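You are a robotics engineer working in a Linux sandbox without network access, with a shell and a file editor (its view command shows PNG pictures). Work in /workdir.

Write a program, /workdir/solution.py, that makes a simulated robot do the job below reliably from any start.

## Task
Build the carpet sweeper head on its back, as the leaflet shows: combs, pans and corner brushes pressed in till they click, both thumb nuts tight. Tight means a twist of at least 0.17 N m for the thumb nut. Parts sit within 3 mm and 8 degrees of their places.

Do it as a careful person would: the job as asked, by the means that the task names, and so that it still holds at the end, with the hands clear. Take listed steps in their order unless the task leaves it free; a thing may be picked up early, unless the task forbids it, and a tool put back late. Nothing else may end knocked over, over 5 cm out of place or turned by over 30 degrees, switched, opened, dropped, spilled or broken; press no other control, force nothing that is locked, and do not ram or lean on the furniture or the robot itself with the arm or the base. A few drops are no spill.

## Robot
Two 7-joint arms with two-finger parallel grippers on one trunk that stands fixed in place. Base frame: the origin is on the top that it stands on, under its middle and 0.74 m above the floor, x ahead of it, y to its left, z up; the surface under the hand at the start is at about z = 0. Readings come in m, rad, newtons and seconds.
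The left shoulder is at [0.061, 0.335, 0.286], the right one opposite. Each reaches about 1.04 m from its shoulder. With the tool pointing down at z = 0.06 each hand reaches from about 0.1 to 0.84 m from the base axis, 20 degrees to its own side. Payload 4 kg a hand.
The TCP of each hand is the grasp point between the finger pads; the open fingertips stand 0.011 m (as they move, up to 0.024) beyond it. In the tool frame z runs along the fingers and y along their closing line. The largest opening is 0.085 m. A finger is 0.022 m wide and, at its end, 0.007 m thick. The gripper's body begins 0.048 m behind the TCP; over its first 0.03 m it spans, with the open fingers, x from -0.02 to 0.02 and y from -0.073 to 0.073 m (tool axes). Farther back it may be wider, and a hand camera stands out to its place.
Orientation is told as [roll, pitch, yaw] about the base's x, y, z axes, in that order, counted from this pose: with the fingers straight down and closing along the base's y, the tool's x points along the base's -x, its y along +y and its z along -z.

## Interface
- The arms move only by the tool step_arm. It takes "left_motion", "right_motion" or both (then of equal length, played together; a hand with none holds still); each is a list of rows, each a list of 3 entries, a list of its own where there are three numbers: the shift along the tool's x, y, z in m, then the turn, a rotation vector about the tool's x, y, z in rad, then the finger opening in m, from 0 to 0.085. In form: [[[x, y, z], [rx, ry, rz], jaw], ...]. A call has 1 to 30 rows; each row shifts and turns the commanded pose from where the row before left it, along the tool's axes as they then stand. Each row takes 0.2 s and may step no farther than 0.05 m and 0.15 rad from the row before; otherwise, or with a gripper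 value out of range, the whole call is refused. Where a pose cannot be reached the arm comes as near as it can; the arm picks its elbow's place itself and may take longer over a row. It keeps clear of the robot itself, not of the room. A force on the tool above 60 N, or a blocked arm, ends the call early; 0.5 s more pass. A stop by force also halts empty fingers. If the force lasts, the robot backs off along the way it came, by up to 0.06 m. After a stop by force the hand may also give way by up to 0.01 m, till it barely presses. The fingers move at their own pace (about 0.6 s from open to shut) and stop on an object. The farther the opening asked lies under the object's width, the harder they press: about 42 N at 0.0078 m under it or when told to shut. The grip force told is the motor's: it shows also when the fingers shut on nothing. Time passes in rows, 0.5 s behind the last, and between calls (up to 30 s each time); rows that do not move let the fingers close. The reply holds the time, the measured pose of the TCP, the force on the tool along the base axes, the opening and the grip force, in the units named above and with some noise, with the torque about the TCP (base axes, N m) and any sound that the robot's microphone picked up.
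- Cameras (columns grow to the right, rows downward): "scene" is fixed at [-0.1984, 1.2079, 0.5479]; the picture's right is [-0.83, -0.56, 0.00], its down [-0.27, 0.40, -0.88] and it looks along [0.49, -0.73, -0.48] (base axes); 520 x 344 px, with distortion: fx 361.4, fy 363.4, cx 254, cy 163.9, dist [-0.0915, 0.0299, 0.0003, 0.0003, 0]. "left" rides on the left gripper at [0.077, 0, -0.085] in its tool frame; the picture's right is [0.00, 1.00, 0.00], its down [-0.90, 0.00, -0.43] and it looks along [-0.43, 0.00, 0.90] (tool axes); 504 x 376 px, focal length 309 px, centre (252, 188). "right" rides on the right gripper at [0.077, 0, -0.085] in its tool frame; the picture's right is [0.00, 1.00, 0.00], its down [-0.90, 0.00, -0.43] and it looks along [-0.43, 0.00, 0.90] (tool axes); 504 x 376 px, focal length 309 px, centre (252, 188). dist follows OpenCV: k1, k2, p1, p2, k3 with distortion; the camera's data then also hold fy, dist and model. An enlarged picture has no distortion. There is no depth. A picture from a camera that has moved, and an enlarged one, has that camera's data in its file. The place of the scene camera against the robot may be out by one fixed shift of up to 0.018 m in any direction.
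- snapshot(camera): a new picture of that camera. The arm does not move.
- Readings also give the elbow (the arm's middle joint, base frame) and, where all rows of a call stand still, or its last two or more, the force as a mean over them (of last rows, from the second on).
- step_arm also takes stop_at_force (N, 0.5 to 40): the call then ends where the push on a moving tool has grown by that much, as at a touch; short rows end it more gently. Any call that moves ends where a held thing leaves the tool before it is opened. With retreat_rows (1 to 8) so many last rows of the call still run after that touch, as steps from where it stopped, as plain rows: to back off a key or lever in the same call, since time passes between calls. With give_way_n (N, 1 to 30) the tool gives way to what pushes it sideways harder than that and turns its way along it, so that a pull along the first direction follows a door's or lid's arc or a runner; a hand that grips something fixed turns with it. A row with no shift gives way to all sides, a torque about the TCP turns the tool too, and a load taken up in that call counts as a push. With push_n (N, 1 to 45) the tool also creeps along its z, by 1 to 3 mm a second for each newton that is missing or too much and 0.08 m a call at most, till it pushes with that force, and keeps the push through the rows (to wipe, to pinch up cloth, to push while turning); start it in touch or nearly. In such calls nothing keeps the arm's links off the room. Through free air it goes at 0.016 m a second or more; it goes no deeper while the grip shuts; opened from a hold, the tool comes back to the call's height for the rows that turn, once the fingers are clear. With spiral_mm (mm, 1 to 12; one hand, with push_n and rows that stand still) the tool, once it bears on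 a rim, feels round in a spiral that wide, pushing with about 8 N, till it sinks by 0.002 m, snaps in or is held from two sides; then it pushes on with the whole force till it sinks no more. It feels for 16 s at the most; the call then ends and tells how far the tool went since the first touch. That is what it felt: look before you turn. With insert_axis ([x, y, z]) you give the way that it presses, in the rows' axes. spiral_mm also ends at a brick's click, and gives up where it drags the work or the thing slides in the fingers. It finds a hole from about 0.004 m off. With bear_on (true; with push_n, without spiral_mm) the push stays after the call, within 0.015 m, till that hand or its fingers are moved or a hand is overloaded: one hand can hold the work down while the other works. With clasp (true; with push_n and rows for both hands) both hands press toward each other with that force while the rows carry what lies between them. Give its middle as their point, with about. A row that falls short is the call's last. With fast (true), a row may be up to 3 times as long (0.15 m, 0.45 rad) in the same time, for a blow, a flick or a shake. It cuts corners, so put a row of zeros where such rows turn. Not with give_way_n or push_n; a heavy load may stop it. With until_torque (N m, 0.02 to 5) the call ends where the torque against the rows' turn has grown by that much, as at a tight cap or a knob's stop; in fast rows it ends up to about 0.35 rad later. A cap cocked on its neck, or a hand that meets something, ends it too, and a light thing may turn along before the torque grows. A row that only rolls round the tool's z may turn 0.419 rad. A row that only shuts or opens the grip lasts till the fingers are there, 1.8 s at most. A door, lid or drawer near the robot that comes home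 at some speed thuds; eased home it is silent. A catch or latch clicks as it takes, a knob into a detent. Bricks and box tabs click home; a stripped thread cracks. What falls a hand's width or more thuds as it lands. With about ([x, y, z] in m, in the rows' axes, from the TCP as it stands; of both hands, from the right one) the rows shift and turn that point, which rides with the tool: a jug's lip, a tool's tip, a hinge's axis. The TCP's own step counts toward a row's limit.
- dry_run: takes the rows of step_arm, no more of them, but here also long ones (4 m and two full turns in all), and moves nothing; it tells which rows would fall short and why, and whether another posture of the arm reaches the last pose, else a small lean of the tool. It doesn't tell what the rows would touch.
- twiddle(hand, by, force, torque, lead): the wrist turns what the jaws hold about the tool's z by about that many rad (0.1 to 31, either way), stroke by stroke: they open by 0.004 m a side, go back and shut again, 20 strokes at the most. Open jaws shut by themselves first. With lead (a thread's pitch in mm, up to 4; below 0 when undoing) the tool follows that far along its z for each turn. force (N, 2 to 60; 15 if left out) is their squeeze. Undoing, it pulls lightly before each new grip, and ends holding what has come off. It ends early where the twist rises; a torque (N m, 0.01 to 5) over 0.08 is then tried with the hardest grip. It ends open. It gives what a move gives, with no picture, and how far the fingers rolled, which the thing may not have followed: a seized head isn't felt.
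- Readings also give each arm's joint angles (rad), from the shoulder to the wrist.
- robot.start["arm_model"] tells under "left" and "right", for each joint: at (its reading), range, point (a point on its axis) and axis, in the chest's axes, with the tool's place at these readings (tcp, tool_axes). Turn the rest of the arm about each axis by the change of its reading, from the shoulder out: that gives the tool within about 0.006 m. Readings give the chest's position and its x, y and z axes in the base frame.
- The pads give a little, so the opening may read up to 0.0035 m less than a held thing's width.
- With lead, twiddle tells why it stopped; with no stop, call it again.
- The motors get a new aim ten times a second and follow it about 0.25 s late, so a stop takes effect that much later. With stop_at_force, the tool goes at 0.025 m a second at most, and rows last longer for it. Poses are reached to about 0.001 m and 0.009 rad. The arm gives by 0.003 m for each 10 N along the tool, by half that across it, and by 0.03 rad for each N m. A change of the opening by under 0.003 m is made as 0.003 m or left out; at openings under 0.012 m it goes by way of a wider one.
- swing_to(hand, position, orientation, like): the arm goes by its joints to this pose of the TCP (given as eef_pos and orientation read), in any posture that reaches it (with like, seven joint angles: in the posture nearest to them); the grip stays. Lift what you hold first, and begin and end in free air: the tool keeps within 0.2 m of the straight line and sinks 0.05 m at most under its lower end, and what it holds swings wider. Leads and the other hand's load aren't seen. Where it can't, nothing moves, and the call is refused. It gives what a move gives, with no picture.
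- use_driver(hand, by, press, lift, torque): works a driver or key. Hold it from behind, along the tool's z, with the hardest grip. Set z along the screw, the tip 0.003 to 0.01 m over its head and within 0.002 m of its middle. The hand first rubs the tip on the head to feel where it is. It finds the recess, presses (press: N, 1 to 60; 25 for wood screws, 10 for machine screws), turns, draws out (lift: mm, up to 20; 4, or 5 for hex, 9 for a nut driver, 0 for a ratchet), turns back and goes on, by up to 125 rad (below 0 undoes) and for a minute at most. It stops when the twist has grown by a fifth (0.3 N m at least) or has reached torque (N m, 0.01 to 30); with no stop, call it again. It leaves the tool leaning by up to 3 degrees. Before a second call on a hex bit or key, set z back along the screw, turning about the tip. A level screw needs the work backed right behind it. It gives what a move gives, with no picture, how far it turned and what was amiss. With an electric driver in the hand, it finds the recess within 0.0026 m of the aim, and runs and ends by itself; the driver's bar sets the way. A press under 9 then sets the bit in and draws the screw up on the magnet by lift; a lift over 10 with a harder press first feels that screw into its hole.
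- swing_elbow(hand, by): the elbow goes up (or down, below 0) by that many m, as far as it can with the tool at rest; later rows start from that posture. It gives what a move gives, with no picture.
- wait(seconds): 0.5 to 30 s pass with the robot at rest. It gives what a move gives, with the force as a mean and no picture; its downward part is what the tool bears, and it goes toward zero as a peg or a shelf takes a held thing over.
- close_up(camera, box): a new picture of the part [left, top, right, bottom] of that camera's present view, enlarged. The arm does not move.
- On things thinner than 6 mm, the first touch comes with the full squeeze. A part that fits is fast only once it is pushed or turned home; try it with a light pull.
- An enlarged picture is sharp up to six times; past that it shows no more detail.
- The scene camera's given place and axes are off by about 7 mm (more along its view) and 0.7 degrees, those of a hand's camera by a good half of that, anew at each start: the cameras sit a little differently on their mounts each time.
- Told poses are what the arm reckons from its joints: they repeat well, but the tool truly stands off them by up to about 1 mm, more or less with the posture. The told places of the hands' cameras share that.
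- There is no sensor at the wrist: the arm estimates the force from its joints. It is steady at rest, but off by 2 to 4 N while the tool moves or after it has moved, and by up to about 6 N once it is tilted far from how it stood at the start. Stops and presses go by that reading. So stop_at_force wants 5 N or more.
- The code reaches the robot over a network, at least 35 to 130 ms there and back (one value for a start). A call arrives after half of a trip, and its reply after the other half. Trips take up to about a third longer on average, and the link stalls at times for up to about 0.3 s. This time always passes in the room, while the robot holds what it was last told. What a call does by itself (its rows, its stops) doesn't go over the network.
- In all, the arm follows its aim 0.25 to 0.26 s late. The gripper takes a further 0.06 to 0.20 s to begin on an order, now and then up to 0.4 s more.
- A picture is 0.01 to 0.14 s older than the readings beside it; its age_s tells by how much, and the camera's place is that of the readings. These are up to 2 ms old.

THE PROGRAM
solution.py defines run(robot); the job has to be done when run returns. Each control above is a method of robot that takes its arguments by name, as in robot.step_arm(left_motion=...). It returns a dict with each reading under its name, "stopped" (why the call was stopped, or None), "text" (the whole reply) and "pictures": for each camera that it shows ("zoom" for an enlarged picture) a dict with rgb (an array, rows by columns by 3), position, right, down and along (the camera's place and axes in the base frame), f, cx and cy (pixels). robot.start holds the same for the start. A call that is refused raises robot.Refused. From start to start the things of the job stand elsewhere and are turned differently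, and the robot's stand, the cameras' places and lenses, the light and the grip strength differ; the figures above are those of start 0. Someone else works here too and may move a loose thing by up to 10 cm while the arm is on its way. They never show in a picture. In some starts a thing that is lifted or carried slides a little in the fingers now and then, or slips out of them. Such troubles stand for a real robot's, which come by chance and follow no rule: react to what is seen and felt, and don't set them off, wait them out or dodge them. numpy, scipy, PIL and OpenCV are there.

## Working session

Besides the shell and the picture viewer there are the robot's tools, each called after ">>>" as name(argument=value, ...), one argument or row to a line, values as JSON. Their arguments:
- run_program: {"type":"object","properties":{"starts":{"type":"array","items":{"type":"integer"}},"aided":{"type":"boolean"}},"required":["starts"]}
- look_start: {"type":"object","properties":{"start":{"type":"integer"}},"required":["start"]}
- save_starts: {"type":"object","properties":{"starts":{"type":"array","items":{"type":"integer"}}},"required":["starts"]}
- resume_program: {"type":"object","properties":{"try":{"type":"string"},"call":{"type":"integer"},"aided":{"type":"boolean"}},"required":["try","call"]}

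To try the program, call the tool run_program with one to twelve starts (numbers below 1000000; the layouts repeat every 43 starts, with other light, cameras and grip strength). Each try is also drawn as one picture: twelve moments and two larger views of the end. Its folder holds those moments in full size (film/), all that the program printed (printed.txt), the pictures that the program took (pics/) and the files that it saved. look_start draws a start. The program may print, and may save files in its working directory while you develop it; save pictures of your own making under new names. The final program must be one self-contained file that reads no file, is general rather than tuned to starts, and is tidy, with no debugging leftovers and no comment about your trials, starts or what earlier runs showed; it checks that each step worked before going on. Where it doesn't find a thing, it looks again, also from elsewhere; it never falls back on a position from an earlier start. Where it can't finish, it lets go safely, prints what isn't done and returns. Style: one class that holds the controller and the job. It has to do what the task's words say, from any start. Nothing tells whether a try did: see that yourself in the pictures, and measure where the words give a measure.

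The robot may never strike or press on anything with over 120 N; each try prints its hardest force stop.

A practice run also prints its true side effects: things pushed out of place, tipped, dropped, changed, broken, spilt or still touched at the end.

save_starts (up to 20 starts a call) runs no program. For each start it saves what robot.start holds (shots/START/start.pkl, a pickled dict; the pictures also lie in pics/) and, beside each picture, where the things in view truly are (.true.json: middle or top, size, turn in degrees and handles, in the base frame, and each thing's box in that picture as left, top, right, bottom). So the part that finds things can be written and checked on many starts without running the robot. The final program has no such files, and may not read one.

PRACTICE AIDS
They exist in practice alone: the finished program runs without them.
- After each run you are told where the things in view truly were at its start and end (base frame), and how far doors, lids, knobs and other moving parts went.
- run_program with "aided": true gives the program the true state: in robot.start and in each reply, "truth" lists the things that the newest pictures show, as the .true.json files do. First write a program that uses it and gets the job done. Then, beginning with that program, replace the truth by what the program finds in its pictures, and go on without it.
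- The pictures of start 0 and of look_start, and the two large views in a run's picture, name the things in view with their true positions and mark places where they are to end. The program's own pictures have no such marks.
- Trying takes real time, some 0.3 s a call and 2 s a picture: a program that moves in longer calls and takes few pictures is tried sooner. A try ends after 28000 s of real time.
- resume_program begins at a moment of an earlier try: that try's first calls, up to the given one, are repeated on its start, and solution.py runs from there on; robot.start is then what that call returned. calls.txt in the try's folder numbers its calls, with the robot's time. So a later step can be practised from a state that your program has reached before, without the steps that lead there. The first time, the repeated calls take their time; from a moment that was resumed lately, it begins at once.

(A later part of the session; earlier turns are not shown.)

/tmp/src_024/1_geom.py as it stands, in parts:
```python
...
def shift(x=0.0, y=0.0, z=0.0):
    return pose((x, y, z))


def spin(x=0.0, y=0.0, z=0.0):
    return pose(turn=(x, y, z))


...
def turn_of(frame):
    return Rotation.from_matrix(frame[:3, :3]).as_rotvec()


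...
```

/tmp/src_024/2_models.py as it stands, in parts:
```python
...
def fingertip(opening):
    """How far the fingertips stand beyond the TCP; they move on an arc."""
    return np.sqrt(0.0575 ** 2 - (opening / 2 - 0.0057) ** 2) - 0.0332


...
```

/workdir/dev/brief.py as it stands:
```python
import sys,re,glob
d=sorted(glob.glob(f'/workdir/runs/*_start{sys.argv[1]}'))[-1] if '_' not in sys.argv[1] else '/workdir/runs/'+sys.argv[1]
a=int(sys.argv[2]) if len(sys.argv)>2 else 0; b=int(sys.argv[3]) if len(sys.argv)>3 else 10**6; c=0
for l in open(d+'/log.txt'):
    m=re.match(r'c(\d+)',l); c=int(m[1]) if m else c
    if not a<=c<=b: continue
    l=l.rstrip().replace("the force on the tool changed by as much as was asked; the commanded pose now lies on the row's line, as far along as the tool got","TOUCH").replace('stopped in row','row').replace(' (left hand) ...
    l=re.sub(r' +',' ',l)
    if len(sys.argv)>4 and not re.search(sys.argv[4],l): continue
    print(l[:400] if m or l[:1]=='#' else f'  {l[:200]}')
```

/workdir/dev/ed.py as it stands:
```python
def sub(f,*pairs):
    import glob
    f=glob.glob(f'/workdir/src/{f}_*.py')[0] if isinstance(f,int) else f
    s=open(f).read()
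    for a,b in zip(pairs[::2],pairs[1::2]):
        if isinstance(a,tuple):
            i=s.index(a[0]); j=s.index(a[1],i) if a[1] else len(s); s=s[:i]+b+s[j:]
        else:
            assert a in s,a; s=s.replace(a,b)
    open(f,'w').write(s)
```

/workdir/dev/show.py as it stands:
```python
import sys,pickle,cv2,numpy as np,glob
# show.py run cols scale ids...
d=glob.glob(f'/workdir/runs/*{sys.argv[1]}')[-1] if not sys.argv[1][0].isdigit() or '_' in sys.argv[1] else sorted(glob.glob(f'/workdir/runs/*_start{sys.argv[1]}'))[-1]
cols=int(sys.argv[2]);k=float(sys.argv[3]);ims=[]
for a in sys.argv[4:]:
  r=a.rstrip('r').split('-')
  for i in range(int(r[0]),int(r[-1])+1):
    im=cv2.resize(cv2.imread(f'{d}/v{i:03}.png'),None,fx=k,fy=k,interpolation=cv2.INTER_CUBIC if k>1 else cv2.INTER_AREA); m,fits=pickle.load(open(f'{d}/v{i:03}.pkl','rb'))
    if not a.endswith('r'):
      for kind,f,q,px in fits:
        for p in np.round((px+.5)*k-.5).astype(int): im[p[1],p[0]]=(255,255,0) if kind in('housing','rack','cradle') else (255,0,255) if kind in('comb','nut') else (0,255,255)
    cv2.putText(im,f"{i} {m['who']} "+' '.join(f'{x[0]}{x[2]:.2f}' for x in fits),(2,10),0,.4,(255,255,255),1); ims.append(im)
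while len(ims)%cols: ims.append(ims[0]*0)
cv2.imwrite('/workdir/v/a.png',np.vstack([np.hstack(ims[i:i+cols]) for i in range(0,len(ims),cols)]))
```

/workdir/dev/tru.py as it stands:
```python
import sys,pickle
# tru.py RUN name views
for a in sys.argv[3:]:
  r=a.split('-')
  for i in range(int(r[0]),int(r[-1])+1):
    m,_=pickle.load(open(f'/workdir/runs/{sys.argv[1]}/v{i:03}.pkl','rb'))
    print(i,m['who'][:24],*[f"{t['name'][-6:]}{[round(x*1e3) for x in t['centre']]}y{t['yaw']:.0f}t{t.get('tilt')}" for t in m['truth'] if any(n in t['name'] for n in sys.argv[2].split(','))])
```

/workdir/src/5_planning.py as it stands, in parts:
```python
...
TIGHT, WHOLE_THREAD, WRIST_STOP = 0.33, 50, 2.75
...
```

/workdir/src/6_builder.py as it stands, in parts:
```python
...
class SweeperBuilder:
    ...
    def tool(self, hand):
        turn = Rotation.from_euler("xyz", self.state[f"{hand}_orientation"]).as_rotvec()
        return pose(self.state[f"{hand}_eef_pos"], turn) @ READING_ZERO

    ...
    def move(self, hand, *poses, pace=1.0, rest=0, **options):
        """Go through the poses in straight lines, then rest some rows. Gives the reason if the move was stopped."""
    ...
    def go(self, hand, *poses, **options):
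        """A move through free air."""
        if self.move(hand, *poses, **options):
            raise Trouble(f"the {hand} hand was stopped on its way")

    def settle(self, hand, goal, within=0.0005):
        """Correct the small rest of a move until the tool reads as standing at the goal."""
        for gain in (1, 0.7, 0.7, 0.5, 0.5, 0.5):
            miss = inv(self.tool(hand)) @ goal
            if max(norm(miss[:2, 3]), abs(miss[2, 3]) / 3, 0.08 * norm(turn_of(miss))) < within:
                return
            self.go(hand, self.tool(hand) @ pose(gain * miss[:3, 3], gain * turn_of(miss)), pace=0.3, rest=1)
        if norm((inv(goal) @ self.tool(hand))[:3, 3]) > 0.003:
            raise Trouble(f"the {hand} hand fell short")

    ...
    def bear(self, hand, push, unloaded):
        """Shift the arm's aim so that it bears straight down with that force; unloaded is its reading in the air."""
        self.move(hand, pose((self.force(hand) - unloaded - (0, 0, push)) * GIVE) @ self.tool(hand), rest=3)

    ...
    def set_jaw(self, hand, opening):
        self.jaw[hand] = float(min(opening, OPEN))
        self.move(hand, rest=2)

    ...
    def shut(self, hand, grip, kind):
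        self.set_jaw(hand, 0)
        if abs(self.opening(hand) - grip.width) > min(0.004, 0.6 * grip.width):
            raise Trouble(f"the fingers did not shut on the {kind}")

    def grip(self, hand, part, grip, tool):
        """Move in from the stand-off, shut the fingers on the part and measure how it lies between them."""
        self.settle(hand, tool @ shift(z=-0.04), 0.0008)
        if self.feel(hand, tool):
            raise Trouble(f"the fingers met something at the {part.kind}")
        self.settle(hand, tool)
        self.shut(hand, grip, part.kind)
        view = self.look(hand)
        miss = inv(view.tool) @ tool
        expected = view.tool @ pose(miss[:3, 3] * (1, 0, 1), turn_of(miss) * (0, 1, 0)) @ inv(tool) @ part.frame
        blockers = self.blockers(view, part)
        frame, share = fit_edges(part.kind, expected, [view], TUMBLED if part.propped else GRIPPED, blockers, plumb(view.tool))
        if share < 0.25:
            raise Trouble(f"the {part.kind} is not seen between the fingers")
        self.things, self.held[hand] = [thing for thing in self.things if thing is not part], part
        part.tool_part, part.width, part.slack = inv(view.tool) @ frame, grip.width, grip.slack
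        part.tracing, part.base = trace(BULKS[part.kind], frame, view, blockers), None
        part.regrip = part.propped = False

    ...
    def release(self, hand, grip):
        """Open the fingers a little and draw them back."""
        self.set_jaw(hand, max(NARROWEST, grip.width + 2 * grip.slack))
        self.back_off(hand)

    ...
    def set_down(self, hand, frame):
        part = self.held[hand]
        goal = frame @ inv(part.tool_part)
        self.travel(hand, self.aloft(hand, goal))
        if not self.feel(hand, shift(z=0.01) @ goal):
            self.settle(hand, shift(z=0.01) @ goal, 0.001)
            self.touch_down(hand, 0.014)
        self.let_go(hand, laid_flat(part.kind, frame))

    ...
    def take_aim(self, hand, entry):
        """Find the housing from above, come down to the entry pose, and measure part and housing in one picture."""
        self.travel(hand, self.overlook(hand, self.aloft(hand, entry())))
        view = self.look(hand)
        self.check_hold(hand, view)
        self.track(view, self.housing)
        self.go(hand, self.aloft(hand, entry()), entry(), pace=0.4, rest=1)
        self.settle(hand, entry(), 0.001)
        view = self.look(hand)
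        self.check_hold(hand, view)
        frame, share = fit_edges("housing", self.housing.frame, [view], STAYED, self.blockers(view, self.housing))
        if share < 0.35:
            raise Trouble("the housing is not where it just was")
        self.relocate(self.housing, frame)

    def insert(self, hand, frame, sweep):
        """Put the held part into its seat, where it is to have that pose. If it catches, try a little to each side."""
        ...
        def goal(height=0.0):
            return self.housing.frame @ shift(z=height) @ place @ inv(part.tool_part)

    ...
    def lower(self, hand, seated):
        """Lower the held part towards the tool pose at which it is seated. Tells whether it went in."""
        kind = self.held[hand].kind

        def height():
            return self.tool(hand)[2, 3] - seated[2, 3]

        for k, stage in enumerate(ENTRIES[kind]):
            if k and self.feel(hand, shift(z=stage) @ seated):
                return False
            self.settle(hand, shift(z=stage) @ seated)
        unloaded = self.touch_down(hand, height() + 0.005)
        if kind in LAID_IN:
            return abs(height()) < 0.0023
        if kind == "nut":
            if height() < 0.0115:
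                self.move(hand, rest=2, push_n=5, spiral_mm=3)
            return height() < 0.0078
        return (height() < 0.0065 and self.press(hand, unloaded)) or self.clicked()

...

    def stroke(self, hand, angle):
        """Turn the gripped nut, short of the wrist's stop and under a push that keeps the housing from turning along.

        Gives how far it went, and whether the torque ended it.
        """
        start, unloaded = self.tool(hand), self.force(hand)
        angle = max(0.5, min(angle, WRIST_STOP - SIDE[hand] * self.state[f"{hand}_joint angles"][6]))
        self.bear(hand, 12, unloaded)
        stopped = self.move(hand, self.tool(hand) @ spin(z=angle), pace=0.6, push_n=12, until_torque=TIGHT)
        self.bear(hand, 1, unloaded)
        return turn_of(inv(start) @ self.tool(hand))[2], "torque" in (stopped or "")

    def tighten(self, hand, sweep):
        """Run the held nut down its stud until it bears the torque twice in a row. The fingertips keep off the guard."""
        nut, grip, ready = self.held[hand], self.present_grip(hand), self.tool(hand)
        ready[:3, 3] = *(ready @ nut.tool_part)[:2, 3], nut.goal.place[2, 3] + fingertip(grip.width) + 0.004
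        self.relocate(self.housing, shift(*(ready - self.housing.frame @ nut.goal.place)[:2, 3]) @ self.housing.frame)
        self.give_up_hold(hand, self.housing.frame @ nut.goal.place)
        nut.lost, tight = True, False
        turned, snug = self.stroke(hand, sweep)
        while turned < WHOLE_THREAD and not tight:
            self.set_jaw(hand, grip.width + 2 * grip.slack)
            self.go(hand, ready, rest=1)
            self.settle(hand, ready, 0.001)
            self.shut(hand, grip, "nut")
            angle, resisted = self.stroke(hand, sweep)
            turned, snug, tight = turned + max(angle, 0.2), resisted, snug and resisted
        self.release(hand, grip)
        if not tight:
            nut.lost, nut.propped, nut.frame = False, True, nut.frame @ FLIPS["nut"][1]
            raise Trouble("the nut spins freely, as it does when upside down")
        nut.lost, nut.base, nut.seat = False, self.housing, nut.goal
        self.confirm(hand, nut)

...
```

```bash
cd /workdir; rm -rf runs/031_* runs/032_*; grep -n "settle(" src/6_builder.py; python3 - <<'EOF'
import sys; sys.path.insert(0,'dev')
from ed import sub
sub(6,
'''    def settle(self, hand, goal, within=0.0005):
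        """Correct the small rest of a move until the tool reads as standing at the goal."""''',
'''    def settle(self, hand, goal, across=0.0005, along=0.0015):
        """Correct the small rest of a move until the tool reads as standing that near the goal."""''',
'''            if max(norm(miss[:2, 3]), abs(miss[2, 3]) / 3, 0.08 * norm(turn_of(miss))) < within:''',
'''            if max(norm(miss[:2, 3]), 0.08 * norm(turn_of(miss))) < across and abs(miss[2, 3]) < along:''',
'self.settle(hand, tool @ shift(z=-0.04), 0.0008)','self.settle(hand, tool @ shift(z=-0.04), 0.0008, 0.003)',
'self.settle(hand, shift(z=0.01) @ goal, 0.001)','self.settle(hand, shift(z=0.01) @ goal, 0.001, 0.003)',
'self.settle(hand, entry(), 0.001)','self.settle(hand, entry(), 0.001, 0.003)',
'def stroke(self, hand, angle):','def stroke(self, hand, angle, pace):',
'''        self.bear(hand, 12, unloaded)
        stopped = self.move(hand, self.tool(hand) @ spin(z=angle), pace=0.6, push_n=12, until_torque=TIGHT)
        self.bear(hand, 1, unloaded)
''','''        self.bear(hand, 15, unloaded)
        stopped = self.move(hand, self.tool(hand) @ spin(z=angle), pace=pace, push_n=15, until_torque=TIGHT)
        self.bear(hand, 0, unloaded)
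''',
'''until it bears the torque twice in a row. The fingertips keep off the guard."""''',
'''until it bears the torque thrice in a row. The fingertips keep off the guard."""''',
'fingertip(grip.width) + 0.004','fingertip(grip.width) + 0.005',
('        nut.lost, tight = True, False','            nut.lost, nut.propped'),
'''        nut.lost = True
        turned, stops = self.stroke(hand, sweep, 0.6)
        while turned < WHOLE_THREAD and stops < 3:
            self.set_jaw(hand, grip.width + 2 * grip.slack)
            self.go(hand, ready, rest=1)
            self.settle(hand, ready, 0.001, 0.001)
            self.shut(hand, grip, "nut")
            angle, resisted = self.stroke(hand, 0.9, 0.25) if stops else self.stroke(hand, sweep, 0.6)
            turned, stops = turned + angle, stops + 1 if resisted else 0
        self.release(hand, grip)
        if stops < 3:
''',
'''                self.move(hand, rest=2, push_n=5, spiral_mm=3)
''','''                self.move(hand, rest=2, push_n=5, spiral_mm=3)
                self.bear(hand, 1, unloaded)
''')
EOF
sed -n '/def stroke/,/def finish_nut/p' src/6_builder.py; python3 dev/brief.py 024_start22 2>/dev/null | sed -n 1,5p; grep -n -B3 -A32 "view 17 " runs/024_start22/log.txt | cut -c1-170; python3 dev/tru.py 024_start22 comb 15-21
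```

```text
75:    def settle(self, hand, goal, within=0.0005):
433:        self.settle(hand, tool @ shift(z=-0.04), 0.0008)
436:        self.settle(hand, tool)
500:            self.settle(hand, shift(z=0.01) @ goal, 0.001)
578:        self.settle(hand, entry(), 0.001)
625:            self.settle(hand, shift(z=stage) @ seated)
671:            self.settle(hand, ready, 0.001)
    def stroke(self, hand, angle, pace):
        """Turn the gripped nut, short of the wrist's stop and under a push that keeps the housing from turning along.

        Gives how far it went, and whether the torque ended it.
        """
        start, unloaded = self.tool(hand), self.force(hand)
        angle = max(0.5, min(angle, WRIST_STOP - SIDE[hand] * self.state[f"{hand}_joint angles"][6]))
        self.bear(hand, 15, unloaded)
        stopped = self.move(hand, self.tool(hand) @ spin(z=angle), pace=pace, push_n=15, until_torque=TIGHT)
        self.bear(hand, 0, unloaded)
        return turn_of(inv(start) @ self.tool(hand))[2], "torque" in (stopped or "")

    def tighten(self, hand, sweep):
        """Run the held nut down its stud until it bears the torque thrice in a row. The fingertips keep off the guard."""
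        nut, grip, ready = self.held[hand], self.present_grip(hand), self.tool(hand)
        ready[:3, 3] = *(ready @ nut.tool_part)[:2, 3], nut.goal.place[2, 3] + fingertip(grip.width) + 0.005
        self.relocate(self.housing, shift(*(ready - self.housing.frame @ nut.goal.place)[:2, 3]) @ self.housing.frame)
        self.give_up_hold(hand, self.housing.frame @ nut.goal.place)
        nut.lost = True
        turned, stops = self.stroke(hand, sweep, 0.6)
        while turned < WHOLE_THREAD and stops < 3:
            self.set_jaw(hand, grip.width + 2 * grip.slack)
            self.go(hand, ready, rest=1)
            self.settle(hand, ready, 0.001, 0.001)
            self.shut(hand, grip, "nut")
            angle, resisted = self.stroke(hand, 0.9, 0.25) if stops else self.stroke(hand, sweep, 0.6)
            turned, stops = turned + angle, stops + 1 if resisted else 0
        self.release(hand, grip)
        if stops < 3:
            nut.lost, nut.propped, nut.frame = False, True, nut.frame @ FLIPS["nut"][1]
            raise Trouble("the nut spins freely, as it does when upside down")
        nut.lost, nut.base, nut.seat = False, self.housing, nut.goal
        self.confirm(hand, nut)

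    def finish_nut(self, nut, seats):
c1 t1 l survey/unfold n3 [515.3 281.9 380.5] F [1.3, -0.4, -1.7] o85.1 g0
c2 t10 l survey/unfold n0 [185.4 707.1 420.7] F [0.9, -0.5, -1.4] o85.1 g0
c3 t10 r survey/unfold n1 [ 399.6 -161.5 379.7] F [0.7, 0.8, 0.6] o85.1 g0
c4 t18 r survey/unfold n0 [ 184.7 -707.1 421. ] F [0.6, -0.3, 0.7] o85.1 g0
c6 t20 l survey/travel n3 [184.4 706.7 420.4] F [2.4, 1.4, -1.6] o85.1 g0
94-c83 t158 l hand_over/travel n15 [235.9   0.8 245.2] F [1.1, 0.5, -1.3] o4.9 g53 
95-c85 t164 r hand_over/travel n30 [374.8 -99.  324.7] F [1.5, -1.6, 0.8] o85.1 g0 
96-c86 t165 r hand_over/travel n2 [366.9 -79.7 322.3] F [-0.2, -0.7, 0.1] o85.1 g0 
97:c87 view 17 hand_over/_lk
98-   fit comb q0.50 [ 3.2  1.1 -0.3] [-0.2 -0.1  0. ]
99-c88 t167 r hand_over/stand_off n5 [340.5 -26.2 283.3] F [0.04, -0.23, 1.16] o12.9 g0 
100-c89 t169 r hand_over/grip/feel n9 [327.5   3.7 260.6] F [0.9, -1.6, 0.5] o12.9 g0 
101-c90 t170 r hand_over/grip/settle n2 [328.8   4.  260.6] F [0.4, -1.3, 0.6] o12.9 g0 
102-c91 t171 r hand_over/grip/settle n2 [327.7   3.7 260.4] F [0.4, -1.0, 0.3] o12.9 g0 
103-c92 t172 r hand_over/grip/settle n2 [329.    3.8 260.1] F [0.0, -1.1, 0.1] o12.9 g0 
104-c93 t173 r hand_over/grip/settle n2 [327.8   3.7 260. ] F [0.4, -1.1, 0.3] o12.9 g0 
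105-c94 t175 r grip/shut/set_jaw n2 [327.8   3.8 260. ] F [0.46, -0.89, 0.49] o3.2 g51 
106-c95 view 18 hand_over/grip/_lk
107-   fit comb q0.98 [ 0.3 -0.1  0. ] [-0.1 -0.   0.1]
108-c96 t176 l hand_over/release/set_jaw n2 [236.    0.7 245.3] F [0.5, 0.51, -1.63] o12.9 g0 
109-c97 t178 l hand_over/release/back_off n5 [213.2  14.6 280.8] F [0.9, -0.5, -1.3] o12.9 g0 
110-c98 t179 l hand_over/back_off n3 [178.8  20.3 326.5] F [0.8, 0.9, -0.9] o12.9 g0 
111-c100 t187 l park/travel n30 [388.5 434.  408.6] F [0.4, -1.2, -0.9] o85.1 g0 
112-c101 t190 l park/travel n14 [184.3 707.2 419.2] F [1.3, -1.3, -0.3] o85.1 g0 
113-c103 t194 r insert/take_aim/travel n18 [356.5 240.4 190. ] F [0.4, 1.2, 1.0] o3.2 g51 
114-c104 view 19 insert/take_aim/_lk
115-   fit ? q0.77 [-0.2  0.  -0.1] [ 0.1 -0.1 -0.1]
116-   fit housing mask q0.86 [1.9 1.7 1.4] [0.1 0.1 0. ]
117-   fit housing q0.90 [-0.1 -0.8 -0.3] [-0.  -0.  -0.1]
118-   fit housing mask q0.87 [1.9 1.7 1.4] [0.1 0.1 0. ]
119-   fit housing q0.89 [-0.2 -0.8 -0.3] [-0.  -0.  -0.1]
120-c105 t197 r insert/take_aim n8 [358.6 200.6  85.3] F [0.6, 0.7, 0.7] o3.2 g51 
121-c106 view 20 insert/take_aim/_lk
122-   fit ? q0.74 [-0.   0.1  0. ] [ 0.1 -0.  -0.1]
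123-   fit housing q0.94 [-1.  -0.   0.5] [0.  0.1 0. ]
124-c108 t199 r _lw/lower/settle n2 [357.3 201.4  87. ] F [0.2, 0.9, -0.2] o3.2 g51 
125-c109 t200 r _lw/lower/settle n2 [356.5 201.   87. ] F [0.6, 1.2, 0.3] o3.2 g51 
126-c110 t201 r _lw/lower/feel n8 [356.4 201.1  79.9] F [-0.2, 1.6, 0.1] o3.2 g51 stopped in row 4 (right hand): the force on the tool changed by as much as was asked; th
127-#    lower comb False [-0.5 -0.1 37.5]
128-c112 t203 r insert/take_aim/travel n5 [357.4 241.6 190.3] F [-0.8, 0.6, 1.1] o3.2 g51 
129-c113 view 21 insert/take_aim/_lk
15 take/_lk h comb[452, 306, 5]y-103t99 h comb[263, 201, 23]y-90t0
16 take/grip/_lk h comb[452, 306, 5]y-103t99 h comb[263, 201, 23]y-90t0
17 hand_over/_lk h comb[325, 20, 250]y29t55 h comb[263, 201, 23]y-90t0
18 hand_over/grip/_lk h comb[325, 20, 249]y29t55 h comb[263, 201, 23]y-90t0
19 insert/take_aim/_lk h comb[357, 244, 170]y90t0 h comb[263, 201, 23]y-90t0
20 insert/take_aim/_lk h comb[359, 204, 66]y90t0 h comb[263, 201, 23]y-90t0
21 insert/take_aim/_lk h comb[358, 245, 171]y90t2 h comb[263, 201, 23]y-90t0
```

```bash
cd /workdir; python3 dev/show.py 024_start22 2 1.5 16 17 18 19
```

```text
(no output)
```

View /workdir/v/a.png

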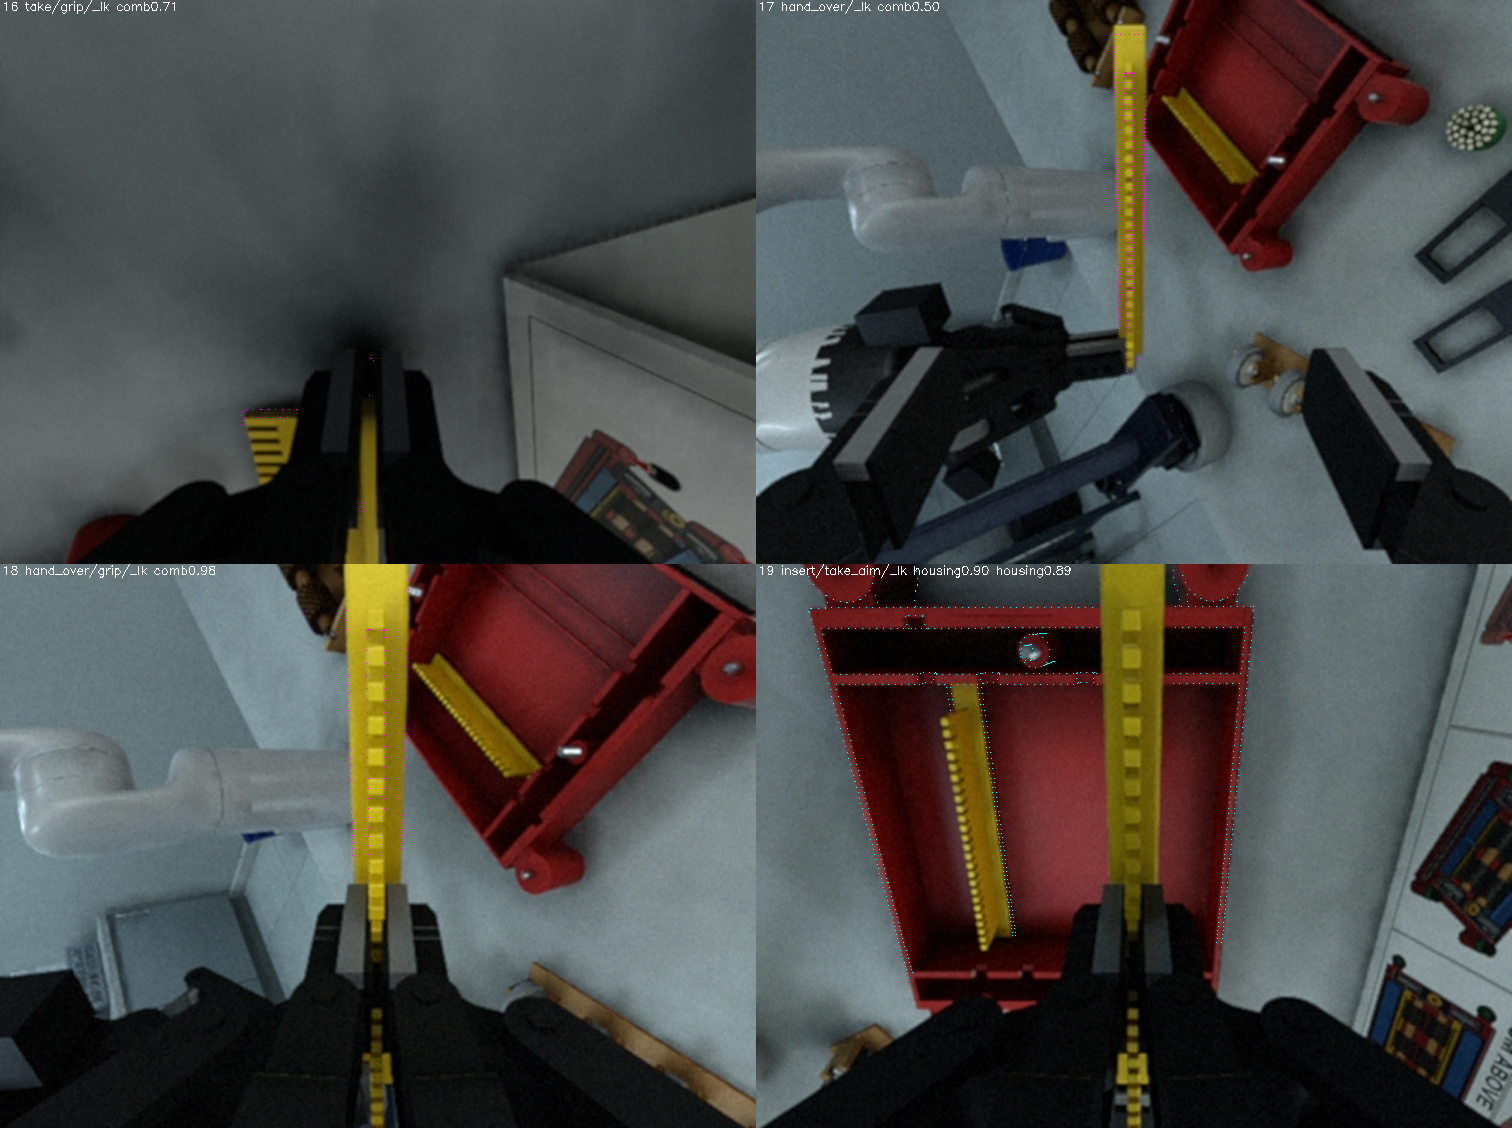

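```bash
cd /workdir && ls && ls runs && wc -l src/*.py && du -sh .
```

```text
dev
pics
runs
shots
solution.py
src
start0
v
019_start0
019_start10
019_start11
019_start13
019_start2
019_start21
024_start12
024_start14
024_start15
024_start16
024_start17
024_start18
024_start19
024_start20
024_start22
024_start4
024_start5
024_start7
   193 src/1_geom.py
    94 src/2_models.py
   269 src/3_vision.py
   316 src/4_finding.py
   381 src/5_planning.py
   757 src/6_builder.py
  2010 total
2.0G	.
```

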